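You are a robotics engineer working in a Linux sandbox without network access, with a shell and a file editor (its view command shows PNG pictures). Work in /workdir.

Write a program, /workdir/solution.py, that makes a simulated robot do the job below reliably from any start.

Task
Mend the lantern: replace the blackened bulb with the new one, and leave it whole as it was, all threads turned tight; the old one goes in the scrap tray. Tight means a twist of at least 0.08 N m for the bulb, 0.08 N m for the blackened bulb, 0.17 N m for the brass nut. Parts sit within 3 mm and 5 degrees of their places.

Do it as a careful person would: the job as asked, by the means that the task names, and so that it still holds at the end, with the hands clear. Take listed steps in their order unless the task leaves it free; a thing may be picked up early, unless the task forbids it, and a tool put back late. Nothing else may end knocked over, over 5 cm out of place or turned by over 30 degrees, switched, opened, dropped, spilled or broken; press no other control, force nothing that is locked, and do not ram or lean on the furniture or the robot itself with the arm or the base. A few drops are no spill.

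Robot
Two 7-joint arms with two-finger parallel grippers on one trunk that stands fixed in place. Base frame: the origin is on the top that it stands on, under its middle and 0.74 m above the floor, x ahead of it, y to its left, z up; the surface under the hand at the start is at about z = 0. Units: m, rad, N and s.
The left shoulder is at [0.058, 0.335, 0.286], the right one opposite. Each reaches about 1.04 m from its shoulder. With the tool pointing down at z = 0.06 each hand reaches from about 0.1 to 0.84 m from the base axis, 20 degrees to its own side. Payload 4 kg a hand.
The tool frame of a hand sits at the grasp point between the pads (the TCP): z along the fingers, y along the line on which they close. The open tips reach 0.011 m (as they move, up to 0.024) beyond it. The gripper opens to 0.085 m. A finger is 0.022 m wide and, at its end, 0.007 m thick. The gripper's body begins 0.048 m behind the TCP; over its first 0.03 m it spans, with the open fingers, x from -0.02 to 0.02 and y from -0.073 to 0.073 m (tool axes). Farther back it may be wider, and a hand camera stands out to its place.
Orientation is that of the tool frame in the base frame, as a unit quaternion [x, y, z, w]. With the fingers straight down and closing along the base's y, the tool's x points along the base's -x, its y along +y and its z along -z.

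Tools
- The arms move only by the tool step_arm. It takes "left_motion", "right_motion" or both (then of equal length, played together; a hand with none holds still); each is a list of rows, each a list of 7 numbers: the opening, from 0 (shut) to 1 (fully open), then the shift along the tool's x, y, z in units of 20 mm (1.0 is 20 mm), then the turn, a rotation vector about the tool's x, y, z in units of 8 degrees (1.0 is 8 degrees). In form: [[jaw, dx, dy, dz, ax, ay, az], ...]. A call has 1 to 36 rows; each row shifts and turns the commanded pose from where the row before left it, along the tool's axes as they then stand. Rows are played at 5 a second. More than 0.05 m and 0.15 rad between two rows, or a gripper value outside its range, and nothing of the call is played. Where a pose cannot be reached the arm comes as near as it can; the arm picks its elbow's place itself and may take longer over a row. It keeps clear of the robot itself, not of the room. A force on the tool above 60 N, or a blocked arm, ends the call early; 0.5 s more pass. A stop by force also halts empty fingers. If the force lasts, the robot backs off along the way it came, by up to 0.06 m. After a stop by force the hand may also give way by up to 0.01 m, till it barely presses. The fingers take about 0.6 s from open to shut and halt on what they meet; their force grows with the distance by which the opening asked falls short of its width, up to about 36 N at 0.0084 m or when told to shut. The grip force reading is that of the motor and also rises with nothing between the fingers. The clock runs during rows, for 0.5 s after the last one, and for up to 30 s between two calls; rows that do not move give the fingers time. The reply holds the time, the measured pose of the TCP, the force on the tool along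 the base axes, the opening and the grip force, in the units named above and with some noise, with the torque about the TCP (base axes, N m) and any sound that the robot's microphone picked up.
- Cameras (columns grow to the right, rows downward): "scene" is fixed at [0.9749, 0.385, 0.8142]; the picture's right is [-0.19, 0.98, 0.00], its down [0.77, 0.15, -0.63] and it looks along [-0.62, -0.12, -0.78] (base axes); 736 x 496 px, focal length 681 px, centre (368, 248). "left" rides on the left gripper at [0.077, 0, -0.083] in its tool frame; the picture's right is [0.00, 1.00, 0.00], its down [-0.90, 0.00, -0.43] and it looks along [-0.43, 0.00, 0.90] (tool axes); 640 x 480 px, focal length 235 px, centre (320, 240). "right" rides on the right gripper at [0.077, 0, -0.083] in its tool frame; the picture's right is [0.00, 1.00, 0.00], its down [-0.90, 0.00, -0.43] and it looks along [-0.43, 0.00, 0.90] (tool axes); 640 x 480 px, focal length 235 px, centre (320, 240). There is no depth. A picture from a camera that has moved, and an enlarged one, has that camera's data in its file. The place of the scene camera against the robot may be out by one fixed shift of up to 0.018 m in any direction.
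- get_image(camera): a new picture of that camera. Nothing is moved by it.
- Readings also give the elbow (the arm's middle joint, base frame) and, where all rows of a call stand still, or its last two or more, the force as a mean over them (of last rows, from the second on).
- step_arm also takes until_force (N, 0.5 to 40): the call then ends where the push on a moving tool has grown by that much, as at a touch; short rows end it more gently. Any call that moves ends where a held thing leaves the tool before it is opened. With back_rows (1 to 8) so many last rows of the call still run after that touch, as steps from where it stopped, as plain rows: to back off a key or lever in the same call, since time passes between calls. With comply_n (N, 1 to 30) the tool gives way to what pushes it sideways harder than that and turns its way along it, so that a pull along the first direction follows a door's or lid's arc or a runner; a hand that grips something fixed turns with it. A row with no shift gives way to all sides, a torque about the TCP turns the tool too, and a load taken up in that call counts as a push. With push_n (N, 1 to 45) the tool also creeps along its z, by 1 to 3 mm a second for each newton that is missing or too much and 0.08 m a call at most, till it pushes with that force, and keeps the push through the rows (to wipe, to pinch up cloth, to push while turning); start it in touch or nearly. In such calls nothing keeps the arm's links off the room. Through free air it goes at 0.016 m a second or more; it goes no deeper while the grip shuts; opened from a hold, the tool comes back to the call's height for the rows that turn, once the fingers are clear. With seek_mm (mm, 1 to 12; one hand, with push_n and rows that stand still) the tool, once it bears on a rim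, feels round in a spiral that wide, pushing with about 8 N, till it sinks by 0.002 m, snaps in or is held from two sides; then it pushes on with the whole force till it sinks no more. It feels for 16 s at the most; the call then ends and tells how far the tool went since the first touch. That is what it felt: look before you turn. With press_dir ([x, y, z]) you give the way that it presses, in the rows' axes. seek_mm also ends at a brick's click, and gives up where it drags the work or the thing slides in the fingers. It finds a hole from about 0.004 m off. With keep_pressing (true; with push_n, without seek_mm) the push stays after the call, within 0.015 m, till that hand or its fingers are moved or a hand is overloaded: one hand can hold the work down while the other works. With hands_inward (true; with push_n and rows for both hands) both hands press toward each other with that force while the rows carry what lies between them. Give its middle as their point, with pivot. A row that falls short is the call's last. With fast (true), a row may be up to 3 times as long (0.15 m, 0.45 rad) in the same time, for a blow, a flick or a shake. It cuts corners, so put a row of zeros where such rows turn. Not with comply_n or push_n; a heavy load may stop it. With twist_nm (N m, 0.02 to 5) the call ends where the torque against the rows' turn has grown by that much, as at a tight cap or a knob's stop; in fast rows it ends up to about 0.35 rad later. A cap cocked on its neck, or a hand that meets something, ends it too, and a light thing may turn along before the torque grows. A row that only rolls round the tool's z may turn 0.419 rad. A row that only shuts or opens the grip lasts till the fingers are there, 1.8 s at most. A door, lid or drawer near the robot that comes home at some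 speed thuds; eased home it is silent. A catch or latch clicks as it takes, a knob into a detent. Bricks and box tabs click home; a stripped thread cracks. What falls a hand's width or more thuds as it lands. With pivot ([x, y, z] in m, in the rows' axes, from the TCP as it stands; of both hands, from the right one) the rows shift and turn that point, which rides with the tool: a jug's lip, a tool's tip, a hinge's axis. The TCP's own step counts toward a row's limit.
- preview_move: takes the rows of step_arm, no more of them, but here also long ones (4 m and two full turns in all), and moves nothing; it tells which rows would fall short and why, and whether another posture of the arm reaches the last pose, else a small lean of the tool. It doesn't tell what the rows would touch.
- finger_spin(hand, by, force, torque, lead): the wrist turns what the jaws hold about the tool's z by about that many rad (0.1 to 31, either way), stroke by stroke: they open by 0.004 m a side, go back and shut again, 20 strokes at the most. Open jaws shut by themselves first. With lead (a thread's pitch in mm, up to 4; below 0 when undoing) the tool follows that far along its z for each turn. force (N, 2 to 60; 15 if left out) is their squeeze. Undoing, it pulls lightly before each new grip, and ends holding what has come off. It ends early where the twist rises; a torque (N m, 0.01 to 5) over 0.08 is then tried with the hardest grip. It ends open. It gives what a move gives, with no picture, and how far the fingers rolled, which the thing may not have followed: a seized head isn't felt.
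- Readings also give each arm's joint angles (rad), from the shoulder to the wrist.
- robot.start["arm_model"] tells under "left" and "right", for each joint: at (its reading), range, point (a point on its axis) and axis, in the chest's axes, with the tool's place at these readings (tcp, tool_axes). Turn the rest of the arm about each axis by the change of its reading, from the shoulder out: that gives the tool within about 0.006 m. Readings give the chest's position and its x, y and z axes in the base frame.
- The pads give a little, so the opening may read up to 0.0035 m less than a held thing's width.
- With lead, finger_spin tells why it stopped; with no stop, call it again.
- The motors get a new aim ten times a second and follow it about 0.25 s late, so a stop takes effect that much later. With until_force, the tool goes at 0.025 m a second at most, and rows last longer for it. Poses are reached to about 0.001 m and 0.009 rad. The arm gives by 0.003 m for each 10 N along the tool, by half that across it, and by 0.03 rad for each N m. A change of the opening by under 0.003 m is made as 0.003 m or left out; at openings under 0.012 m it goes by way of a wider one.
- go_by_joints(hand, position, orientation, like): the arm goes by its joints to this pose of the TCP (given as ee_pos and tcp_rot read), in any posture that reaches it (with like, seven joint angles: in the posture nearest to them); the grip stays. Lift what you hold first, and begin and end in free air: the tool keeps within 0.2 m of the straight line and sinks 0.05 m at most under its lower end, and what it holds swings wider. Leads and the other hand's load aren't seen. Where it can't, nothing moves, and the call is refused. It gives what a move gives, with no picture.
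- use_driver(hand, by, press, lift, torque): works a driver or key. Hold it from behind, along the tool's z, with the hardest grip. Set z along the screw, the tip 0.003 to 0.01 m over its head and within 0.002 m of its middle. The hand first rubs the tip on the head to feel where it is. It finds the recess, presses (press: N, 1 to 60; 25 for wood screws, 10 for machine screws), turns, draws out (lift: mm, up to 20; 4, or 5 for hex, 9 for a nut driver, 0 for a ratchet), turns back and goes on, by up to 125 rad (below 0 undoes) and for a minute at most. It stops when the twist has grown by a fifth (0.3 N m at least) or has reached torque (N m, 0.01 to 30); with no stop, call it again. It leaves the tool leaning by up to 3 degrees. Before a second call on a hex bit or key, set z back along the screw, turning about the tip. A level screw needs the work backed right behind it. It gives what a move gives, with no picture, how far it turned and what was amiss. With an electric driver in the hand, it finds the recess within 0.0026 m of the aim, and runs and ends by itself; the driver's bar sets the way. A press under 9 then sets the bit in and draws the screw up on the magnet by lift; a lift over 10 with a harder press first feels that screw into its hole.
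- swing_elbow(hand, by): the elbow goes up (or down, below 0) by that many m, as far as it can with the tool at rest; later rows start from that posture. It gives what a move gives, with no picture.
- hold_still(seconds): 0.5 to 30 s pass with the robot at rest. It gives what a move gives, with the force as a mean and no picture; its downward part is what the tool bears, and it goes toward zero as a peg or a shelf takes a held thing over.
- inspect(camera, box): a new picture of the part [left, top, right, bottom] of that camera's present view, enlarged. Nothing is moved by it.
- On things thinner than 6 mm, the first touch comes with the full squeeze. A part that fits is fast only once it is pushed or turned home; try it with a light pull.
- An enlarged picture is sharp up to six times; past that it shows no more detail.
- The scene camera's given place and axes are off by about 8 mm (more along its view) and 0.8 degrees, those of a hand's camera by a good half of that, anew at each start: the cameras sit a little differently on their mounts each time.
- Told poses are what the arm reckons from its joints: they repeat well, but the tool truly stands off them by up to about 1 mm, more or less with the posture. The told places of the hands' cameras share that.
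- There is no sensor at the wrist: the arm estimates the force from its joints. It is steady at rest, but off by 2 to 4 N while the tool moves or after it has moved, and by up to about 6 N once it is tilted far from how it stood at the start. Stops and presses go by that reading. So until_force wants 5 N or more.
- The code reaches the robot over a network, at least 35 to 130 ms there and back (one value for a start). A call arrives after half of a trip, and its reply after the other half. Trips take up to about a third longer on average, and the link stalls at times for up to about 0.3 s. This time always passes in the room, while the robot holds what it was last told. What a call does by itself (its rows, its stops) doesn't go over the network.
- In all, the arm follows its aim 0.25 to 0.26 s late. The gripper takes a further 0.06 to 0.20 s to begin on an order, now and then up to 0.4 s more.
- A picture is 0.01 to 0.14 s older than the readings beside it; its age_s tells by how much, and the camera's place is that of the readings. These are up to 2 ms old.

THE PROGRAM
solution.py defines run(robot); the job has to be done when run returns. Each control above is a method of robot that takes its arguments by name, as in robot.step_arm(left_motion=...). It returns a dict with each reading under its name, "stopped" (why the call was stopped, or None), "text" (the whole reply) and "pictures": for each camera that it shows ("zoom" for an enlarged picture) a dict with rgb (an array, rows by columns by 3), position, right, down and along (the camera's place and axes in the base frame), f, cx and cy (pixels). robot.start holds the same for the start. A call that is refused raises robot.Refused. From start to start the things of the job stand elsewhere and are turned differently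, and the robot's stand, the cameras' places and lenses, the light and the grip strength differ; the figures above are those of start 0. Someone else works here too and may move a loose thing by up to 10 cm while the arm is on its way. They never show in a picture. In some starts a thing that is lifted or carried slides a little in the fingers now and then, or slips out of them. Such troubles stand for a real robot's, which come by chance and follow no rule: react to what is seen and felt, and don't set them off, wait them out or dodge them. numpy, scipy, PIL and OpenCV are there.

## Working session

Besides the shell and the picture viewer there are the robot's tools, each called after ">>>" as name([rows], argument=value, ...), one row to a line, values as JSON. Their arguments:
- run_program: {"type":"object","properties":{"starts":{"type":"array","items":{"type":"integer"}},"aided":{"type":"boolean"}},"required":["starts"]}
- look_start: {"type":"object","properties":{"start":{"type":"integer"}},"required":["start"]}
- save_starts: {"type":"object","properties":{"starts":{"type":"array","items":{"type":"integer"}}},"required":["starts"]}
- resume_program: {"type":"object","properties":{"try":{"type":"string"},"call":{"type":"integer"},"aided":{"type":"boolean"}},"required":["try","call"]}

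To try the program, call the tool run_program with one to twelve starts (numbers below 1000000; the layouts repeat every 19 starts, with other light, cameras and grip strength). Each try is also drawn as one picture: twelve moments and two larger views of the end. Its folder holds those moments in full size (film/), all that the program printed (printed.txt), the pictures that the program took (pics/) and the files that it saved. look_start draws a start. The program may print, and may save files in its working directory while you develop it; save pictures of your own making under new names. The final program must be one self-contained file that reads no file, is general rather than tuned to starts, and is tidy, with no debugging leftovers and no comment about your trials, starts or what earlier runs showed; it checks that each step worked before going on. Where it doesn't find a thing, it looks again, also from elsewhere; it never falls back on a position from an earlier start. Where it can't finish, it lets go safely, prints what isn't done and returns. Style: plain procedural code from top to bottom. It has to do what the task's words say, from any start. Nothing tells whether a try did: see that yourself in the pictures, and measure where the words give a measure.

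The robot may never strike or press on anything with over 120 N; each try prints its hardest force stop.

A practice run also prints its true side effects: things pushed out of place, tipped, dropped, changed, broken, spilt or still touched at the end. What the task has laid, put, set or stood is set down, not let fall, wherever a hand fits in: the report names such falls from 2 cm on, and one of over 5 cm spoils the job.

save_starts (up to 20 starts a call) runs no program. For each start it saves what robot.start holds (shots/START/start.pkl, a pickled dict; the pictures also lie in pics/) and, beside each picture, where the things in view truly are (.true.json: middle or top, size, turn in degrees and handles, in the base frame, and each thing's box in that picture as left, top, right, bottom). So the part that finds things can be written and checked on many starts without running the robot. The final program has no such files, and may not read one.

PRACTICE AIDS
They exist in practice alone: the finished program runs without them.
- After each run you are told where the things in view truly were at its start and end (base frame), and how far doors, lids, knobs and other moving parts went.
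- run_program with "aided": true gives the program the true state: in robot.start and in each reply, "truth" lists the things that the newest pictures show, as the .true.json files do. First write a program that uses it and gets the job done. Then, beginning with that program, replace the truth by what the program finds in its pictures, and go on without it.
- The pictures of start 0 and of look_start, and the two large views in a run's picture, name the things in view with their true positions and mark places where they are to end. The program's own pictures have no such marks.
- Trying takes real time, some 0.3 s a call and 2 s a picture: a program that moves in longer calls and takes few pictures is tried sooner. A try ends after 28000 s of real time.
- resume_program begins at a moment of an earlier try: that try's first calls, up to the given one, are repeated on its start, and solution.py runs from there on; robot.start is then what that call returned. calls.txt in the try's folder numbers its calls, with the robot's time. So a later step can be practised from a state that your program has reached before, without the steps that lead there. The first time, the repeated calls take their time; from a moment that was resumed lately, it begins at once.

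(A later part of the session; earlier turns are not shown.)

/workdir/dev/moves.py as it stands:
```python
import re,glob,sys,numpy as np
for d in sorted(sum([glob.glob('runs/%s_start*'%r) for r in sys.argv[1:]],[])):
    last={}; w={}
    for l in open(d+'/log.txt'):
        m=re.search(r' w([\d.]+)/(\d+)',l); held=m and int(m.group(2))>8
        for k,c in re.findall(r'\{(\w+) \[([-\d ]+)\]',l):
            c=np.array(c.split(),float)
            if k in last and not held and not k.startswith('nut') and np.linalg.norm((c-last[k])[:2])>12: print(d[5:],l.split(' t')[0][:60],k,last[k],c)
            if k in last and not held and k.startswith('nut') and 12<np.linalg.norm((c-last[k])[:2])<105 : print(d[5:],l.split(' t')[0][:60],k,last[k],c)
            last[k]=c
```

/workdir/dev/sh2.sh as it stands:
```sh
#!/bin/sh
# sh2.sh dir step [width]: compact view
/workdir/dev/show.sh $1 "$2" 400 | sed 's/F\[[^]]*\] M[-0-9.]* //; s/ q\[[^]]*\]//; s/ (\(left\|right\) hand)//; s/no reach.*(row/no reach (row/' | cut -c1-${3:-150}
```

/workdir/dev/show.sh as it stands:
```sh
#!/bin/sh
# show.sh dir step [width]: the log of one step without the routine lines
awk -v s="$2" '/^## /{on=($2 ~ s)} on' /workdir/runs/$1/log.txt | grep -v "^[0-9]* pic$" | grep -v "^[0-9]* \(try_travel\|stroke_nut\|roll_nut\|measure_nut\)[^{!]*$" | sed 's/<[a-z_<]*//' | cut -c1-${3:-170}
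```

>>> run_program(starts=[70,45,59,60,61,62,64,65,66,67,69,76], aided=true)

```text
start 70: the program ran to its end; ended at 1273 s after 558 calls; force stops 0; side effects: none; picture: runs/029_start70/film.png
truly, at the start (base frame, m): glass globe middle [0.247, -0.389, 0.103], turned -45.0 degrees; wire cage middle [0.247, -0.389, 0.12], turned -45.0 degrees; bulb middle [0.291, -0.592, 0.016], turned -20.0 degrees; brass nut middle [0.201, -0.342, 0.067], turned -45.0 degrees; brass nut middle [0.294, -0.436, 0.067], turned -45.0 degrees; blackened bulb middle [0.247, -0.389, 0.098], turned -45.0 degrees; scrap tray top [0.469, -0.53, 0.004], turned -72.0 degrees; scrap tray middle [0.469, -0.53, 0.015], turned 108.0 degrees; bulb block middle [0.368, -0.637, 0.012], turned -58.0 degrees; leaflet middle [0.547, -0.232, 0.133], turned -37.0 degrees
truly, at the end (base frame, m): glass globe middle [0.248, -0.389, 0.103], turned -45.0 degrees; wire cage middle [0.248, -0.389, 0.12], turned -44.0 degrees; bulb middle [0.247, -0.389, 0.098], turned 53.0 degrees; brass nut middle [0.201, -0.342, 0.067], turned 170.0 degrees; brass nut middle [0.294, -0.436, 0.067], turned 91.0 degrees; blackened bulb middle [0.467, -0.525, 0.021], turned 88.0 degrees; scrap tray top [0.469, -0.53, 0.004], turned -72.0 degrees; bulb block middle [0.368, -0.637, 0.012], turned -58.0 degrees; scrap tray middle [0.469, -0.53, 0.015], turned 108.0 degrees
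Trying again: the new bulb has to be laid where it is easier to take.
The lantern is mended.

start 45: the program ran to its end; ended at 1230 s after 520 calls; force stops 0; side effects: none; picture: runs/029_start45/film.png
truly, at the start (base frame, m): glass globe middle [0.247, -0.389, 0.103], turned -45.0 degrees; wire cage middle [0.247, -0.389, 0.12], turned -45.0 degrees; bulb middle [0.229, -0.595, 0.016], turned 74.0 degrees; brass nut middle [0.201, -0.342, 0.067], turned -45.0 degrees; brass nut middle [0.294, -0.436, 0.067], turned -45.0 degrees; blackened bulb middle [0.247, -0.389, 0.098], turned -45.0 degrees; scrap tray top [0.523, -0.555, 0.004], turned 142.0 degrees; bulb block middle [0.392, -0.625, 0.012], turned -27.0 degrees; scrap tray middle [0.523, -0.555, 0.015], turned -38.0 degrees; leaflet middle [0.477, -0.215, 0.133], turned -53.0 degrees
truly, at the end (base frame, m): glass globe middle [0.249, -0.389, 0.103], turned -45.0 degrees; wire cage middle [0.249, -0.389, 0.12], turned -45.0 degrees; brass nut middle [0.201, -0.342, 0.067], turned 19.0 degrees; blackened bulb middle [0.519, -0.562, 0.021], turned -61.0 degrees; scrap tray top [0.523, -0.555, 0.004], turned 142.0 degrees; bulb block middle [0.392, -0.625, 0.012], turned -27.0 degrees; scrap tray middle [0.523, -0.555, 0.015], turned -38.0 degrees
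The lantern is mended.

start 59: the program ran to its end; ended at 773 s after 315 calls; force stops 0; side effects: none; picture: runs/029_start59/film.png
truly, at the start (base frame, m): glass globe middle [0.247, -0.389, 0.103], turned -45.0 degrees; wire cage middle [0.247, -0.389, 0.12], turned -45.0 degrees; bulb middle [0.359, -0.549, 0.016], turned -19.0 degrees; brass nut middle [0.201, -0.342, 0.067], turned -45.0 degrees; brass nut middle [0.294, -0.436, 0.067], turned -45.0 degrees; blackened bulb middle [0.247, -0.389, 0.098], turned -45.0 degrees; scrap tray top [0.493, -0.608, 0.004], turned 137.0 degrees; scrap tray middle [0.493, -0.608, 0.015], turned -43.0 degrees; bulb block middle [0.267, -0.618, 0.012], turned -44.0 degrees; leaflet middle [0.39, -0.189, 0.133], turned -55.0 degrees
truly, at the end (base frame, m): glass globe middle [0.202, 0.04, 0.047], turned 56.0 degrees; wire cage middle [0.619, -0.445, 0.064], turned -102.0 degrees; bulb middle [0.247, -0.389, 0.098], turned -112.0 degrees; brass nut middle [0.237, -0.315, 0.064], turned 169.0 degrees; brass nut middle [0.257, -0.462, 0.064], turned 55.0 degrees; blackened bulb middle [0.485, -0.617, 0.021], turned 135.0 degrees; scrap tray top [0.493, -0.608, 0.004], turned 137.0 degrees; bulb block middle [0.267, -0.618, 0.012], turned -44.0 degrees; scrap tray middle [0.493, -0.608, 0.015], turned -43.0 degrees; leaflet middle [0.39, -0.189, 0.133], turned -55.0 degrees
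Stopped: the globe is not to be seen. Not done: putting back the globe, putting back the cage, screwing the far nut tight, screwing the near nut tight.

start 60: the program ran to its end; ended at 1177 s after 547 calls; force stops 1, the hardest at 78 N; side effects: none; picture: runs/029_start60/film.png
truly, at the start (base frame, m): glass globe middle [0.247, -0.389, 0.103], turned -45.0 degrees; wire cage middle [0.247, -0.389, 0.12], turned -45.0 degrees; bulb middle [0.311, -0.692, 0.016], turned -134.0 degrees; brass nut middle [0.201, -0.342, 0.067], turned -45.0 degrees; brass nut middle [0.294, -0.436, 0.067], turned -45.0 degrees; blackened bulb middle [0.247, -0.389, 0.098], turned -45.0 degrees; scrap tray top [0.525, -0.533, 0.004], turned 103.0 degrees; leaflet middle [0.406, -0.124, 0.133], turned -38.0 degrees; bulb block middle [0.38, -0.641, 0.012], turned -50.0 degrees; scrap tray middle [0.525, -0.533, 0.015], turned -77.0 degrees
truly, at the end (base frame, m): glass globe middle [0.246, -0.39, 0.103], turned -45.0 degrees; wire cage middle [0.247, -0.39, 0.12], turned -45.0 degrees; bulb middle [0.247, -0.389, 0.098], turned -99.0 degrees; brass nut middle [0.219, -0.349, 0.067], turned -67.0 degrees; brass nut middle [0.294, -0.436, 0.067], turned 30.0 degrees; blackened bulb middle [0.537, -0.536, 0.021], turned 43.0 degrees; scrap tray top [0.525, -0.533, 0.004], turned 103.0 degrees; bulb block middle [0.38, -0.641, 0.012], turned -50.0 degrees; leaflet middle [0.406, -0.124, 0.133], turned -38.0 degrees
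Trying again: the left hand lost what it held.
Trying again: a nut is not where it should be.
Trying again: a nut is not where it should be.
Trying again: a nut is not where it should be.
Trying again: the left hand came down on something.
Stopped: stopped in row 3 (left hand): the force on the tool passed its limit at 78 N (the readings are from after the stop); the commanded pose is now the measured one. Not done: screwing the near nut tight.

start 61: the program ran to its end; ended at 1280 s after 557 calls; force stops 0; side effects: none; picture: runs/029_start61/film.png
truly, at the start (base frame, m): glass globe middle [0.247, -0.389, 0.103], turned -45.0 degrees; wire cage middle [0.247, -0.389, 0.12], turned -45.0 degrees; bulb middle [0.425, -0.669, 0.016], turned -6.0 degrees; brass nut middle [0.201, -0.342, 0.067], turned -45.0 degrees; brass nut middle [0.294, -0.436, 0.067], turned -45.0 degrees; blackened bulb middle [0.247, -0.389, 0.098], turned -45.0 degrees; scrap tray top [0.463, -0.517, 0.004], turned 140.0 degrees; scrap tray middle [0.463, -0.517, 0.015], turned -40.0 degrees; bulb block middle [0.299, -0.57, 0.012], turned -82.0 degrees; leaflet middle [0.418, -0.147, 0.133], turned -56.0 degrees
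truly, at the end (base frame, m): glass globe middle [0.248, -0.389, 0.103], turned -46.0 degrees; wire cage middle [0.248, -0.389, 0.12], turned -45.0 degrees; bulb middle [0.247, -0.389, 0.098], turned -34.0 degrees; brass nut middle [0.201, -0.342, 0.067], turned 83.0 degrees; brass nut middle [0.294, -0.436, 0.067], turned 170.0 degrees; blackened bulb middle [0.454, -0.522, 0.021], turned -60.0 degrees; scrap tray top [0.463, -0.517, 0.004], turned 140.0 degrees; bulb block middle [0.299, -0.57, 0.012], turned -82.0 degrees; leaflet middle [0.418, -0.147, 0.133], turned -56.0 degrees
The lantern is mended.

start 62: the program ran to its end; ended at 357 s after 261 calls; force stops 0; side effects: none; picture: runs/029_start62/film.png
truly, at the start (base frame, m): glass globe middle [0.247, -0.389, 0.103], turned -45.0 degrees; wire cage middle [0.247, -0.389, 0.12], turned -45.0 degrees; bulb middle [0.383, -0.488, 0.016], turned -91.0 degrees; brass nut middle [0.201, -0.342, 0.067], turned -45.0 degrees; brass nut middle [0.294, -0.436, 0.067], turned -45.0 degrees; blackened bulb middle [0.247, -0.389, 0.098], turned -45.0 degrees; scrap tray top [0.527, -0.559, 0.004], turned 139.0 degrees; leaflet middle [0.346, -0.12, 0.133], turned -51.0 degrees; scrap tray middle [0.527, -0.559, 0.015], turned -41.0 degrees; bulb block middle [0.234, -0.609, 0.012], turned -45.0 degrees
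truly, at the end (base frame, m): glass globe middle [0.247, -0.389, 0.103], turned -45.0 degrees; wire cage middle [0.247, -0.389, 0.12], turned -45.0 degrees; bulb middle [0.383, -0.488, 0.016], turned -91.0 degrees; brass nut middle [0.227, -0.337, 0.066], turned 46.0 degrees; brass nut middle [0.294, -0.436, 0.067], turned -45.0 degrees; scrap tray top [0.527, -0.559, 0.004], turned 139.0 degrees; bulb block middle [0.234, -0.609, 0.012], turned -45.0 degrees; leaflet middle [0.346, -0.12, 0.133], turned -51.0 degrees; scrap tray middle [0.527, -0.559, 0.015], turned -41.0 degrees
Trying again: the left hand lost what it held.
Trying again: the left hand missed its grip.
Trying again: a nut is not where it should be.
Trying again: a nut is not where it should be.
Trying again: a nut is not where it should be.
Trying again: a nut is not where it should be.
Trying again: a nut is not where it should be.
Trying again: a nut is not where it should be.
Stopped: a grip fails again and again. Not done: taking off the near nut, taking off the far nut, taking off the cage, taking off the globe, laying the blackened bulb in the tray, screwing the new bulb tight, putting back the globe, putting back the cage, screwing the far nut tight, screwing the near nut tight.

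start 64: the program ran to its end; ended at 1373 s after 609 calls; force stops 0; side effects: none; picture: runs/029_start64/film.png
truly, at the start (base frame, m): glass globe middle [0.247, -0.389, 0.103], turned -45.0 degrees; wire cage middle [0.247, -0.389, 0.12], turned -45.0 degrees; bulb middle [0.229, -0.595, 0.016], turned 74.0 degrees; brass nut middle [0.201, -0.342, 0.067], turned -45.0 degrees; brass nut middle [0.294, -0.436, 0.067], turned -45.0 degrees; blackened bulb middle [0.247, -0.389, 0.098], turned -45.0 degrees; scrap tray top [0.523, -0.555, 0.004], turned 142.0 degrees; bulb block middle [0.392, -0.625, 0.012], turned -27.0 degrees; scrap tray middle [0.523, -0.555, 0.015], turned -38.0 degrees; leaflet middle [0.477, -0.215, 0.133], turned -53.0 degrees
truly, at the end (base frame, m): glass globe middle [0.248, -0.388, 0.103], turned -45.0 degrees; wire cage middle [0.248, -0.388, 0.12], turned -45.0 degrees; bulb middle [0.247, -0.389, 0.098], turned -91.0 degrees; brass nut middle [0.201, -0.342, 0.067], turned 68.0 degrees; brass nut middle [0.294, -0.436, 0.067], turned 179.0 degrees; blackened bulb middle [0.517, -0.563, 0.021], turned -61.0 degrees; scrap tray top [0.523, -0.555, 0.004], turned 142.0 degrees; bulb block middle [0.392, -0.625, 0.012], turned -27.0 degrees
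Trying again: a part does not go into its seat.
The lantern is mended.

start 65: the program ran to its end; ended at 1232 s after 545 calls; force stops 0; side effects: none; picture: runs/029_start65/film.png
truly, at the start (base frame, m): glass globe middle [0.247, -0.389, 0.103], turned -45.0 degrees; wire cage middle [0.247, -0.389, 0.12], turned -45.0 degrees; bulb middle [0.276, -0.586, 0.016], turned 62.0 degrees; brass nut middle [0.201, -0.342, 0.067], turned -45.0 degrees; brass nut middle [0.294, -0.436, 0.067], turned -45.0 degrees; blackened bulb middle [0.247, -0.389, 0.098], turned -45.0 degrees; scrap tray top [0.521, -0.462, 0.004], turned 111.0 degrees; leaflet middle [0.38, -0.1, 0.133], turned -50.0 degrees; bulb block middle [0.342, -0.681, 0.012], turned -43.0 degrees; scrap tray middle [0.521, -0.462, 0.015], turned -69.0 degrees
truly, at the end (base frame, m): glass globe middle [0.247, -0.388, 0.103], turned -51.0 degrees; wire cage middle [0.248, -0.389, 0.12], turned -45.0 degrees; brass nut middle [0.201, -0.342, 0.067], turned 64.0 degrees; brass nut middle [0.294, -0.436, 0.067], turned 26.0 degrees; blackened bulb middle [0.528, -0.457, 0.021], turned 119.0 degrees; scrap tray top [0.521, -0.462, 0.004], turned 111.0 degrees; bulb block middle [0.342, -0.681, 0.012], turned -43.0 degrees; leaflet middle [0.38, -0.1, 0.133], turned -50.0 degrees
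Trying again: the new bulb has to be laid where it is easier to take.
The lantern is mended.

start 66: the program ran to its end; ended at 1393 s after 628 calls; force stops 0; side effects: none; picture: runs/029_start66/film.png
truly, at the start (base frame, m): glass globe middle [0.247, -0.389, 0.103], turned -45.0 degrees; wire cage middle [0.247, -0.389, 0.12], turned -45.0 degrees; bulb middle [0.21, -0.576, 0.016], turned -37.0 degrees; brass nut middle [0.201, -0.342, 0.067], turned -45.0 degrees; brass nut middle [0.294, -0.436, 0.067], turned -45.0 degrees; blackened bulb middle [0.247, -0.389, 0.098], turned -45.0 degrees; scrap tray top [0.517, -0.557, 0.004], turned 155.0 degrees; scrap tray middle [0.517, -0.557, 0.015], turned -25.0 degrees; bulb block middle [0.405, -0.649, 0.012], turned -48.0 degrees; leaflet middle [0.394, -0.202, 0.133], turned -48.0 degrees
truly, at the end (base frame, m): glass globe middle [0.248, -0.389, 0.103], turned -44.0 degrees; wire cage middle [0.249, -0.389, 0.12], turned -45.0 degrees; bulb middle [0.247, -0.389, 0.098], turned -31.0 degrees; brass nut middle [0.201, -0.342, 0.067], turned 104.0 degrees; brass nut middle [0.294, -0.436, 0.067], turned 138.0 degrees; blackened bulb middle [0.515, -0.553, 0.02], turned 120.0 degrees; scrap tray top [0.517, -0.557, 0.004], turned 155.0 degrees; bulb block middle [0.405, -0.649, 0.012], turned -48.0 degrees; scrap tray middle [0.517, -0.557, 0.015], turned -25.0 degrees; leaflet middle [0.394, -0.202, 0.133], turned -48.0 degrees
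Trying again: the new bulb has to be laid where it is easier to take.
Trying again: a part does not go into its seat.
The lantern is mended.

start 67: the program ran to its end; ended at 1236 s after 544 calls; force stops 0; side effects: none; picture: runs/029_start67/film.png
truly, at the start (base frame, m): glass globe middle [0.247, -0.389, 0.103], turned -45.0 degrees; wire cage middle [0.247, -0.389, 0.12], turned -45.0 degrees; bulb middle [0.209, -0.601, 0.016], turned -66.0 degrees; brass nut middle [0.201, -0.342, 0.067], turned -45.0 degrees; brass nut middle [0.294, -0.436, 0.067], turned -45.0 degrees; blackened bulb middle [0.247, -0.389, 0.098], turned -45.0 degrees; scrap tray top [0.512, -0.569, 0.004], turned 140.0 degrees; leaflet middle [0.508, -0.195, 0.133], turned -33.0 degrees; bulb block middle [0.381, -0.65, 0.012], turned -32.0 degrees; scrap tray middle [0.512, -0.569, 0.015], turned -40.0 degrees
truly, at the end (base frame, m): glass globe middle [0.247, -0.389, 0.103], turned -45.0 degrees; wire cage middle [0.248, -0.389, 0.12], turned -45.0 degrees; bulb middle [0.247, -0.389, 0.098], turned 45.0 degrees; brass nut middle [0.201, -0.342, 0.067], turned 146.0 degrees; brass nut middle [0.294, -0.436, 0.067], turned 130.0 degrees; blackened bulb middle [0.522, -0.56, 0.021], turned 119.0 degrees; scrap tray top [0.512, -0.569, 0.004], turned 140.0 degrees; bulb block middle [0.381, -0.65, 0.012], turned -32.0 degrees; scrap tray middle [0.512, -0.569, 0.015], turned -40.0 degrees
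The lantern is mended.

start 69: the program ran to its end; ended at 806 s after 319 calls; force stops 0; side effects: none; picture: runs/029_start69/film.png
truly, at the start (base frame, m): glass globe middle [0.247, -0.389, 0.103], turned -45.0 degrees; wire cage middle [0.247, -0.389, 0.12], turned -45.0 degrees; bulb middle [0.242, -0.6, 0.016], turned -94.0 degrees; brass nut middle [0.201, -0.342, 0.067], turned -45.0 degrees; brass nut middle [0.294, -0.436, 0.067], turned -45.0 degrees; blackened bulb middle [0.247, -0.389, 0.098], turned -45.0 degrees; scrap tray top [0.467, -0.507, 0.004], turned 150.0 degrees; leaflet middle [0.45, -0.158, 0.133], turned -53.0 degrees; scrap tray middle [0.467, -0.507, 0.015], turned -30.0 degrees; bulb block middle [0.328, -0.665, 0.012], turned -84.0 degrees
truly, at the end (base frame, m): glass globe middle [0.146, -0.133, 0.047], turned 50.0 degrees; wire cage middle [0.497, -0.741, 0.064], turned -134.0 degrees; bulb middle [0.247, -0.389, 0.098], turned -46.0 degrees; brass nut middle [0.238, -0.316, 0.064], turned 155.0 degrees; brass nut middle [0.257, -0.463, 0.064], turned 161.0 degrees; blackened bulb middle [0.466, -0.51, 0.021], turned 86.0 degrees; scrap tray top [0.467, -0.507, 0.004], turned 150.0 degrees; bulb block middle [0.328, -0.665, 0.012], turned -84.0 degrees; scrap tray middle [0.467, -0.507, 0.015], turned -30.0 degrees; leaflet middle [0.45, -0.158, 0.133], turned -53.0 degrees
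Stopped: the right hand finds no clear way. Not done: putting back the globe, putting back the cage, screwing the far nut tight, screwing the near nut tight.

start 76: the program ran to its end; ended at 1149 s after 500 calls; force stops 0; side effects: none; picture: runs/029_start76/film.png
truly, at the start (base frame, m): glass globe middle [0.389, 0.248, 0.103], turned 45.0 degrees; wire cage middle [0.389, 0.248, 0.12], turned 45.0 degrees; bulb middle [0.488, 0.386, 0.016], turned 7.0 degrees; brass nut middle [0.342, 0.201, 0.067], turned 45.0 degrees; brass nut middle [0.436, 0.294, 0.067], turned 45.0 degrees; blackened bulb middle [0.389, 0.248, 0.098], turned 45.0 degrees; scrap tray top [0.567, 0.527, 0.004], turned -126.0 degrees; leaflet middle [0.277, 0.534, 0.133], turned 40.0 degrees; scrap tray middle [0.567, 0.527, 0.015], turned 54.0 degrees; bulb block middle [0.565, 0.313, 0.012], turned 70.0 degrees
truly, at the end (base frame, m): glass globe middle [0.39, 0.247, 0.103], turned 45.0 degrees; wire cage middle [0.388, 0.248, 0.12], turned 45.0 degrees; bulb middle [0.389, 0.248, 0.098], turned -61.0 degrees; brass nut middle [0.342, 0.201, 0.067], turned 178.0 degrees; brass nut middle [0.436, 0.294, 0.067], turned -130.0 degrees; blackened bulb middle [0.57, 0.522, 0.021], turned 167.0 degrees; scrap tray top [0.567, 0.527, 0.004], turned -126.0 degrees; leaflet middle [0.277, 0.534, 0.133], turned 40.0 degrees; scrap tray middle [0.567, 0.527, 0.015], turned 54.0 degrees; bulb block middle [0.565, 0.313, 0.012], turned 70.0 degrees
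The lantern is mended.
```

```bash
cd /workdir; python3 dev/moves.py 029 | grep -v lay_in_tray | cut -c1-200; echo; dev/sh2.sh 029_start59 "put_back_globe" 170 | head -50; echo; dev/sh2.sh 029_start69 "put_back_globe" 200 | head -50
```

```text
029_start59 293 globe [124. -20.  47.] [197.  37.  47.]
029_start60 471 carry_nut<start_nut<put_back_nut l nut0 [ 238. -315.   64.] [ 228. -332.   70.]
029_start60 472 carry_nut<start_nut<put_back_nut l nut0 [ 228. -332.   70.] [ 217. -346.   67.]
029_start62 121 carry_nut<park_nut<take_off_nut l nut0 [ 200. -342.   87.] [ 225. -331.   66.]
029_start69 306 globe [126. -37.  47.] [139. -99.  48.]
029_start69 309 globe [ 140. -106.   47.] [ 146. -133.   47.]

## put_back_globe at call 286 t750
291 set_opening r t754 173.9 -365.7 239.7 y163 l0 w80.0/0 e-1
293 try_travel r t758 107.6 -96.0 160.5 y-101 l0 w80.0/0 e-8 {globe [197  37  47] y56 t0}
294 pic {globe [202  40  47] y56 t0}
  RAISE find_globe Trouble('the globe is not to be seen')
  RAISE put_back_globe Trouble('the globe is not to be seen') ['wrapped', 'put_back_globe', 'wrapped', 'find_globe']
313 set_opening r t766 109.7 -95.4 160.3 y-101 l0 w84.9/0 e-8

## put_back_globe at call 299 t788
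304 set_opening r t791 173.5 -366.5 239.6 y163 l0 w80.9/0 e-1
306 try_travel r t795 109.0 -112.0 159.8 y-103 l0 w80.9/0 e-6 {globe [139 -99  48] y50 t1}
307 pic {globe [ 140 -106   47] y50 t0}
309 try_travel r t796 108.5 -111.7 239.9 y-102 l0 w80.9/0 e10 {globe [ 146 -133   47] y50 t0}
  = find_globe [ 0.1457 -0.1322  0.076 ]
  RAISE put_back_globe NoWay('the right hand finds no clear way') ['wrapped', 'put_back_globe', 'travel_to_any']
314 set_opening r t801 69.8 -143.2 159.9 y-174 l0 w85.1/0 e16
```

```bash
cd /workdir; grep -n "" runs/029_start59/log.txt | sed -n '/## put_back_globe/,$p' | cut -c1-260 | head -40; ls runs/029_start59/pics | tail -16
```

```text
291:## put_back_globe at call 286 t750
292:288 try_travel<travel_to_any<look_from_above r t751 247.0 -388.5 204.6 y155 l1 F[ 0  0 -1] M-0.08 w50.8/0 e-1 q[-0.3 -0.1  0.   2.4 -0.   0.9 -0.1]
293:289 try_travel<travel_to_any<look_from_above r t752 173.8 -365.6 240.0 y163 l0 F[0 0 0] M-0.13 w50.8/0 e-1 q[-0.3 -0.4  0.   2.4  0.   1.2  0. ]
294:290 pic
295:291 set_opening<let_go<put_back_globe r t754 173.9 -365.7 239.7 y163 l0 F[-1  0  0] M-0.12 w80.0/0 e-1
296:293 try_travel<travel_to_any<look_from_above r t758 107.6 -96.0 160.5 y-101 l0 F[ 1 -1 -1] M-0.11 w80.0/0 e-8 q[ 0.6  0.1 -0.9  2.3  0.2  0.7 -0.2] {globe [197  37  47] y56 t0}
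297:294 pic {globe [202  40  47] y56 t0}
298:296 try_travel<travel_to_any<look_from_above r t759 109.3 -95.8 239.5 y-102 l0 F[ 0 -1  0] M-0.19 w80.0/0 e6 q[ 0.4 -0.1 -0.8  2.2 -0.1  1.1  0.1]
299:297 pic
300:299 try_travel<travel_to_any<look_from_above r t760 109.0 -95.4 160.3 y-101 l0 F[ 1 -1  1] M-0.07 w80.0/0 e-8 q[ 0.6  0.1 -0.8  2.3  0.2  0.7 -0.2]
301:300 pic
302:302 try_travel<travel_to_any<look_from_above r t761 109.0 -95.5 160.2 y-102 l0 F[ 1 -1  0] M-0.15 w80.0/0 e-8 q[ 0.6  0.1 -0.8  2.3  0.2  0.7 -0.2]
303:303 pic
304:305 try_travel<travel_to_any<look_from_above r t762 108.3 -95.3 239.3 y-102 l0 F[ 0 -2  0] M-0.14 w80.0/0 e5 q[ 0.5 -0.1 -0.8  2.1 -0.1  1.1  0.1]
305:306 pic
306:308 try_travel<travel_to_any<look_from_above r t764 108.0 -95.5 160.6 y-101 l0 F[0 0 2] M-0.05 w80.0/0 e-9 q[ 0.6  0.1 -0.9  2.3  0.2  0.7 -0.2]
307:309 pic
308:311 try_travel<travel_to_any<look_from_above r t765 109.7 -95.3 160.3 y-101 l0 F[0 0 2] M-0.12 w80.0/0 e-8 q[ 0.5  0.1 -0.9  2.3  0.2  0.7 -0.2]
309:312 pic
310:  RAISE find_globe Trouble('the globe is not to be seen')
311:  RAISE put_back_globe Trouble('the globe is not to be seen') ['wrapped', 'put_back_globe', 'wrapped', 'find_globe']
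312:313 set_opening<let_go<stand_clear r t766 109.7 -95.4 160.3 y-101 l0 F[0 0 2] M-0.12 w84.9/0 e-8
313:315 try_travel<travel_to_any<withdraw r t773 302.5 -537.0 380.6 y140 l1 F[1 1 0] M-0.11 w84.9/0 e-1 q[-0.5  0.   0.2  1.6 -0.   1.5  0. ]
333_zoom.json
333_zoom.png
337_zoom.json
337_zoom.png
340_zoom.json
340_zoom.png
343_zoom.json
343_zoom.png
346_zoom.json
346_zoom.png
349_zoom.json
349_zoom.png
352_zoom.json
352_zoom.png
355_zoom.json
355_zoom.png
```

```bash
cd /workdir; sed -n '/^465 /,$p' runs/029_start60/log.txt | sed 's/ q\[[^]]*\]//' | cut -c1-230 | head -90
```

```text
465 try_travel<travel_to_any<travel l t1106 234.6 -310.0 135.5 y118 l15 F[-1 -1  0] M0.00 w32.5/0 e-5
466 try_travel<travel_to_any<travel l t1107 234.2 -310.9 106.2 y118 l15 F[-2  0 -1] M-0.15 w32.5/0 e-5
467 pic
  = see_nut ([ 0.2368 -0.3148  0.0721], [ 0.2369 -0.3149  0.0726], 0.01223)
468 close_in<fetch_nut<start_nut l t1108 234.7 -310.4 105.0 y119 l15 F[-3  0  0] M-0.09 w32.5/0 e-5
469 close_in<fetch_nut<start_nut l t1109 234.3 -310.5 85.5 y119 l15 F[-3 -1  1] M0.08 w32.5/0 e-5
470 set_opening<grip<grip_nut l t1110 234.3 -310.5 85.8 y118 l15 F[-3  0  0] M-0.01 w24.4/24 e-5 {nut0 [ 238 -315   64] y17 t1 hand[-0.1 -1.  22.5]}
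471 carry_nut<start_nut<put_back_nut l t1112 234.5 -310.2 108.9 y118 l15 F[-1  0 -1] M-0.12 w24.4/0 e-5 {nut0 [ 228 -332   70] y-33 t102 hand[ 5.6 16.2 41.7]}
472 carry_nut<start_nut<put_back_nut l t1112 230.9 -313.0 108.4 y116 l15 F[-1  0 -1] M-0.07 w17.7/0 e-4 !row 1 (left hand): the held thing left the tool {nut0 [ 217 -346   67] y-67 t180 hand[12.1 27.2 45.9]}
  RAISE put_back_nut Slipped('the left hand lost what it held') ['start_nut', 'carry_nut', 'move', 'follow']
473 _run_code<_run_module_as_main l t1114 231.3 -313.1 108.6 y116 l15 F[-1  1 -1] M-0.07 w17.7/0 e-4
## put_back_nut at call 473 t1114
474 set_opening<let_go<fetch_nut l t1115 231.3 -313.0 108.5 y116 l15 F[-1  1 -1] M-0.06 w32.5/0 e-4
476 try_travel<travel_to_any<travel l t1116 230.9 -313.0 204.0 y116 l15 F[-1  0  0] M-0.09 w32.5/0 e-4
477 try_travel<travel_to_any<travel l t1117 230.5 -313.5 204.7 y122 l15 F[ 0 -1  0] M-0.07 w32.5/0 e-5
478 try_travel<travel_to_any<travel l t1118 230.7 -313.2 118.1 y122 l15 F[-2 -2  0] M0.04 w32.5/0 e-5
479 pic
480 pic
  RAISE see_nut Slipped('a nut is not where it should be')
482 try_travel<travel_to_any<travel l t1120 230.0 -312.4 204.2 y122 l15 F[-1  0 -2] M0.02 w32.5/0 e-5
483 try_travel<travel_to_any<travel l t1120 230.5 -313.6 204.0 y122 l15 F[-1 -1 -1] M0.02 w32.5/0 e-5
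484 try_travel<travel_to_any<travel l t1121 231.1 -313.1 179.2 y121 l15 F[-2  0  0] M-0.11 w32.5/0 e-6
485 pic
  = see_nut ([ 0.2167 -0.3458  0.0706], [ 0.2175 -0.346   0.075 ], 0.01202)
487 try_travel<travel_to_any<travel l t1122 231.0 -313.0 202.3 y121 l15 F[-2 -1 -2] M0.13 w32.5/0 e-6
488 try_travel<travel_to_any<travel l t1124 215.6 -341.5 220.2 y104 l15 F[-1  0 -1] M-0.07 w32.5/0 e-1
489 try_travel<travel_to_any<travel l t1125 207.0 -337.8 92.6 y104 l14 F[-7 -1 -7] M0.18 w35.1/0 e-0
490 pic
491 pic
  RAISE see_nut Slipped('a nut is not where it should be')
  RAISE put_back_nut Slipped('a nut is not where it should be') ['start_nut', 'fetch_nut', 'wrapped', 'see_nut']
492 _run_code<_run_module_as_main l t1127 214.9 -341.0 104.2 y104 l15 F[-1  0  0] M0.05 w32.5/0 e-0
## put_back_nut at call 492 t1127
493 set_opening<let_go<fetch_nut l t1128 214.9 -341.0 104.2 y104 l15 F[-1  0  0] M0.05 w32.5/0 e-0
495 try_travel<travel_to_any<travel l t1129 215.0 -341.4 219.0 y104 l15 F[-2  0 -1] M-0.03 w32.5/0 e0 {nut0 [ 218 -346   67] y-67 t180}
496 try_travel<travel_to_any<travel l t1130 216.3 -340.8 218.7 y104 l15 F[-2  0 -1] M-0.04 w32.5/0 e0
497 try_travel<travel_to_any<travel l t1131 213.7 -340.1 115.4 y104 l15 F[-3 -2 -3] M0.02 w35.1/0 e-1
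498 pic
  = see_nut ([ 0.2177 -0.3462  0.0693], [ 0.2177 -0.3466  0.0706], 0.01216)
500 try_travel<travel_to_any<travel l t1132 214.6 -340.6 218.4 y104 l15 F[ 0 -2  0] M-0.02 w32.5/0 e-0 {nut0 [ 218 -347   67] y-67 t180} {nut1 [ 294 -436   67] y30 t0}
501 try_travel<travel_to_any<travel l t1133 216.3 -341.8 218.3 y103 l15 F[-1 -1  0] M-0.07 w32.5/0 e-0
502 try_travel<travel_to_any<travel l t1134 209.8 -338.6 92.9 y103 l14 F[-5  1 -7] M0.12 w35.7/0 e-0
503 pic
504 pic
  RAISE see_nut Slipped('a nut is not where it should be')
  RAISE put_back_nut Slipped('a nut is not where it should be') ['start_nut', 'fetch_nut', 'wrapped', 'see_nut']
505 _run_code<_run_module_as_main l t1136 216.9 -340.7 102.9 y103 l15 F[-2  1 -1] M-0.03 w32.5/0 e-0
## put_back_nut at call 505 t1136
506 set_opening<let_go<fetch_nut l t1137 216.9 -340.7 102.9 y103 l15 F[-2  1 -1] M-0.03 w32.5/0 e-0
508 try_travel<travel_to_any<travel l t1139 216.7 -341.0 218.5 y103 l15 F[-2 -1  1] M0.05 w32.5/0 e0
509 try_travel<travel_to_any<travel l t1140 216.8 -341.1 219.4 y103 l15 F[-2  0  1] M0.02 w32.5/0 e1
510 try_travel<travel_to_any<travel l t1142 216.8 -339.8 114.1 y103 l15 F[-3 -1 -2] M0.03 w35.7/1 e-1
511 pic
  = see_nut ([ 0.2168 -0.3469  0.0691], [ 0.2168 -0.347   0.0693], 0.01226)
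513 try_travel<travel_to_any<travel l t1143 217.1 -341.6 218.0 y103 l15 F[-2 -1 -1] M0.00 w32.5/0 e0 {nut0 [ 218 -348   67] y-67 t180}
514 try_travel<travel_to_any<travel l t1144 215.2 -342.2 219.4 y104 l15 F[-1 -2 -2] M0.00 w32.5/0 e-0
515 try_travel<travel_to_any<travel l t1145 209.5 -338.9 90.6 y104 l14 F[-5  0 -7] M0.09 w35.7/1 e0
516 pic
517 pic
  RAISE see_nut Slipped('a nut is not where it should be')
  RAISE put_back_nut Slipped('a nut is not where it should be') ['start_nut', 'fetch_nut', 'wrapped', 'see_nut']
518 _run_code<_run_module_as_main l t1147 214.6 -341.4 102.0 y105 l15 F[-3  2  0] M-0.01 w32.8/0 e0
## put_back_nut at call 518 t1147
519 set_opening<let_go<fetch_nut l t1148 215.0 -341.6 101.9 y105 l15 F[-3  2  0] M0.00 w32.5/0 e0
521 try_travel<travel_to_any<travel l t1150 215.8 -342.2 219.2 y105 l15 F[-1  0  0] M-0.08 w32.5/0 e-1
522 try_travel<travel_to_any<travel l t1151 215.3 -342.0 219.9 y104 l15 F[-1  1  0] M-0.24 w32.5/0 e-1
523 try_travel<travel_to_any<travel l t1153 210.1 -339.6 105.4 y104 l15 F[-3  1 -3] M0.03 w34.8/0 e-1
524 pic
  = see_nut ([ 0.22   -0.3485  0.0728], [ 0.2198 -0.3474  0.0691], 0.01260)
526 try_travel<travel_to_any<travel l t1154 215.3 -341.0 226.7 y105 l15 F[-2  0 -1] M0.09 w32.5/0 e-0 {nut0 [ 219 -348   67] y-67 t180}
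527 try_travel<travel_to_any<travel l t1155 218.9 -343.6 218.1 y103 l15 F[-1  0  1] M0.16 w32.5/0 e1
528 try_travel<travel_to_any<travel l t1156 224.2 -342.7 114.9 y103 l16 F[ 0 -1  0] M0.03 w36.5/0 e-1
529 pic
  = see_nut ([ 0.2149 -0.3473  0.065 ], [ 0.2153 -0.3499  0.0728], 0.01156)
530 close_in<fetch_nut<start_nut l t1157 207.5 -343.5 105.9 y106 l14 F[-3  1  0] M-0.06 w32.8/0 e-2
531 close_in<fetch_nut<start_nut l t1159 213.5 -343.3 85.0 y106 l15 F[-1  0  2] M0.13 w32.5/0 e-2 !row 1 (left hand): force
532 close_in<fetch_nut<start_nut l t1160 212.6 -340.5 111.4 y106 l14 F[-2  4 -6] M-0.11 w32.5/0 e-2 {nut0 [ 219 -349   67] y-67 t180 hand[-1.3 -3.8 45.5]}
  RAISE put_back_nut Slipped('the left hand came down on something') ['put_back_nut', 'start_nut', 'fetch_nut', 'close_in']
533 _run_code<_run_module_as_main l t1162 212.6 -340.7 111.5 y106 l14 F[-1  4 -5] M-0.11 w32.5/0 e-2
## put_back_nut at call 533 t1162
534 set_opening<let_go<fetch_nut l t1162 212.6 -340.7 111.5 y106 l14 F[-1  4 -5] M-0.10 w32.5/0 e-2
536 try_travel<travel_to_any<travel l t1164 213.1 -341.6 223.0 y106 l15 F[-1 -1  0] M-0.01 w32.5/0 e-1
537 try_travel<travel_to_any<travel l t1165 213.7 -342.4 218.9 y106 l15 F[-1 -1  1] M0.06 w32.5/0 e-1
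538 try_travel<travel_to_any<travel l t1166 208.5 -340.1 101.1 y106 l14 F[-6 -1 -8] M0.18 w35.1/0 e-1
539 pic
  = see_nut ([ 0.2208 -0.3505  0.0726], [ 0.2207 -0.3482  0.065 ], 0.01300)
541 try_travel<travel_to_any<travel l t1168 212.6 -341.7 229.6 y107 l15 F[-2 -1  0] M0.04 w32.5/0 e-1
542 try_travel<travel_to_any<travel l t1168 219.8 -346.2 221.5 y103 l15 F[-1  0  0] M0.00 w32.5/0 e-0
543 try_travel<travel_to_any<travel l t1170 217.1 -344.4 156.7 y104 l17 F[-4  3  0] M0.27 w32.5/0 e-1 !stops so far: 1, the hardest at 78 N|row 3 (left hand): the force on the tool passed its limit at 78 N (the readings are from a
  RAISE put_back_nut Trouble('stopped in row 3 (left hand): the force on the tool passed its limit at 78 N (the readings are from after the stop); the commanded pose is now the measured one') ['travel_to_any', 'try_travel', 'move'
```

```bash
cd /workdir; sed -n '/^117 /,$p' runs/029_start62/log.txt | sed 's/ q\[[^]]*\]//' | cut -c1-200 | head -44; ls runs/029_start60/pics | grep png | tail -14 | tr '\n' ' '; echo; ls runs/029_start62/pics | grep png | tail -44 | tr '\n' ' '; cat dev/mont.py
```

```text
117 undo_nut<take_off_nut l t246 199.1 -335.9 94.0 y93 l15 F[ 1 -1 -1] M-0.04 w32.5/0 e1
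118 set_opening<grip<grip_nut l t248 199.6 -335.8 94.5 y93 l15 F[1 1 0] M-0.05 w24.7/22 e1 {nut0 [ 200 -342   73] y74 t0 hand[ 0.5 -0.1 22.4]}
119 lifts_off<undo_nut l t249 199.7 -336.1 99.1 y93 l15 F[ 1  1 -2] M-0.03 w24.7/23 e1 {nut0 [ 200 -342   78] y74 t0 hand[ 0.4  0.  21.9]}
  = lifts_off True
120 carry_nut<park_nut<take_off_nut l t250 199.5 -335.8 108.4 y93 l15 F[ 2 -1 -1] M-0.03 w24.7/23 e1 {nut0 [ 200 -342   87] y74 t0 hand[ 0.6 -0.2 22.3]}
121 carry_nut<park_nut<take_off_nut l t251 236.7 -311.4 108.7 y118 l15 F[1 1 0] M0.15 w17.7/0 e-6 !row 3 (left hand): the held thing left the tool {nut0 [ 225 -331   66] y87 t46 hand[ 0.2 19.2 44.5]}
  RAISE take_off_nut Slipped('the left hand lost what it held') ['park_nut', 'carry_nut', 'move', 'follow']
122 _run_code<_run_module_as_main l t253 236.8 -311.4 108.6 y118 l15 F[1 1 0] M0.19 w17.7/0 e-6 {nut0 [ 225 -331   66] y88 t44 hand[ 0.3 19.3 44.3]}
## take_off_nut at call 122 t253
123 set_opening<let_go<fetch_nut l t254 236.8 -311.4 108.6 y118 l15 F[1 1 0] M0.19 w31.7/0 e-7
125 try_travel<travel_to_any<travel l t256 236.4 -311.6 203.6 y118 l15 F[ 1  0 -1] M-0.02 w31.7/0 e-6
126 try_travel<travel_to_any<travel l t257 236.4 -311.6 203.7 y118 l15 F[ 1  0 -1] M-0.02 w31.7/0 e-6
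127 try_travel<travel_to_any<travel l t258 237.3 -311.1 119.4 y118 l15 F[0 0 1] M0.12 w31.7/0 e-6
128 pic
129 pic
  RAISE see_nut Slipped('a nut is not where it should be')
131 try_travel<travel_to_any<travel l t260 236.9 -311.1 203.2 y118 l15 F[ 0  0 -2] M0.04 w31.7/0 e-7
132 try_travel<travel_to_any<travel l t260 236.9 -312.6 204.9 y118 l15 F[ 1 -1  0] M-0.13 w31.7/0 e-7
133 try_travel<travel_to_any<travel l t261 236.9 -311.0 178.3 y118 l15 F[ 0  0 -1] M0.16 w31.7/0 e-7
134 pic
  = see_nut ([ 0.224  -0.332   0.0757], [ 0.2239 -0.3319  0.075 ], 0.01234)
136 try_travel<travel_to_any<travel l t262 236.5 -310.5 204.2 y118 l15 F[0 0 0] M0.00 w31.7/0 e-7
137 try_travel<travel_to_any<travel l t264 222.4 -327.6 204.5 y113 l15 F[-1  0  0] M0.02 w31.7/0 e-5
138 try_travel<travel_to_any<travel l t265 221.6 -327.5 109.2 y112 l15 F[ 1 -1  0] M-0.01 w31.7/0 e-5
139 pic
  = see_nut ([ 0.2238 -0.3339  0.0783], [ 0.2234 -0.3331  0.0757], 0.01255)
140 close_in<fetch_nut<take_off_nut l t266 221.8 -328.8 109.5 y113 l15 F[0 1 1] M-0.04 w31.7/0 e-5
141 close_in<fetch_nut<take_off_nut l t268 222.6 -329.8 91.7 y113 l15 F[ 1 -1 -1] M-0.17 w31.7/0 e-5
142 set_opening<grip<grip_nut l t269 222.5 -329.6 91.5 y113 l15 F[ 1  0 -1] M0.09 w17.7/0 e-5 {nut0 [ 226 -337   67] y53 t55 hand[ 1.6 -0.5 25.8]}
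  RAISE take_off_nut Slipped('the left hand missed its grip') ['take_off_nut', 'fetch_nut', 'grip_nut', 'grip']
143 _run_code<_run_module_as_main l t270 222.6 -329.7 91.6 y113 l15 F[ 1  0 -1] M0.09 w17.7/0 e-5
## take_off_nut at call 143 t270
144 set_opening<let_go<fetch_nut l t271 222.5 -329.7 91.6 y113 l15 F[ 1  0 -1] M0.09 w31.7/0 e-5 {nut0 [ 227 -337   66] y45 t44 hand[ 1.6 -1.5 26.9]}
146 try_travel<travel_to_any<travel l t273 221.6 -329.4 203.0 y113 l15 F[ 2 -1 -1] M-0.05 w31.7/0 e-4
147 try_travel<travel_to_any<travel l t274 221.4 -329.5 204.2 y113 l15 F[ 0  0 -1] M0.10 w31.7/0 e-4
148 try_travel<travel_to_any<travel l t276 222.3 -328.9 123.0 y113 l15 F[ 1  0 -1] M0.05 w31.7/0 e-6
149 pic
150 pic
  RAISE see_nut Slipped('a nut is not where it should be')
152 try_travel<travel_to_any<travel l t278 222.7 -329.6 204.0 y113 l15 F[ 1  0 -1] M-0.02 w31.7/0 e-5
153 try_travel<travel_to_any<travel l t278 222.1 -329.4 205.3 y113 l15 F[ 1 -1 -1] M-0.08 w31.7/0 e-5
154 try_travel<travel_to_any<travel l t279 222.2 -328.7 181.8 y113 l15 F[1 0 0] M-0.01 w31.7/0 e-5
155 pic
  = see_nut ([ 0.2244 -0.3342  0.0662], [ 0.2256 -0.3364  0.0783], 0.01160)
530_zoom.png 531_zoom.png 536_zoom.png 541_zoom.png 542_zoom.png 550_zoom.png 555_zoom.png 556_zoom.png 563_zoom.png 568_zoom.png 569_zoom.png 576_zoom.png 581_zoom.png 591_zoom.png 
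053_zoom.png 056_zoom.png 060_zoom.png 066_zoom.png 070_zoom.png 075_zoom.png 096_zoom.png 107_zoom.png 132_zoom.png 143_zoom.png 156_zoom.png 157_zoom.png 162_zoom.png 168_zoom.png 178_zoom.png 179_zoom.png 185_zoom.png 190_zoom.png 191_zoom.png 198_zoom.png 199_zoom.png 205_zoom.png 210_zoom.png 211_zoom.png 218_zoom.png 219_zoom.png 224_zoom.png 230_zoom.png 231_zoom.png 238_zoom.png 239_zoom.png 244_zoom.png 249_zoom.png 250_zoom.png 258_zoom.png 259_zoom.png 264_zoom.png 269_zoom.png 270_zoom.png 278_zoom.png 279_zoom.png 284_zoom.png 289_zoom.png 290_zoom.png import sys
from PIL import Image, ImageDraw
out,cols,w=sys.argv[1],int(sys.argv[2]),int(sys.argv[3]); fs=sys.argv[4:]
ims=[]
for f in fs:
    im=Image.open(f).convert('RGB'); im=im.resize((w,int(im.height*w/im.width)),Image.LANCZOS); ImageDraw.Draw(im).text((3,3),'/'.join(f.split('/')[-3:]).replace('/pics/',' ')[-40:],fill=(255,255,0)); ims.append(im)
h=max(i.height for i in ims)
M=Image.new('RGB',(cols*w,h*((len(ims)+cols-1)//cols)))
for i,im in enumerate(ims): M.paste(im,(i%cols*w,i//cols*h))
M.save(out)
```

```bash
cd /workdir; ls runs/029_start60/pics | grep png | tail -19 | head -6; P=runs/029_start60/pics; Q=runs/029_start62/pics; python3 dev/mont.py /tmp/m.png 3 520 $(ls $P/*png | tail -16 | head -1) $P/536_zoom.png $P/550_zoom.png $Q/162_zoom.png $Q/168_zoom.png $Q/185_zoom.png
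```

```text
469_zoom.png
477_zoom.png
504_zoom.png
513_zoom.png
518_zoom.png
530_zoom.png
```

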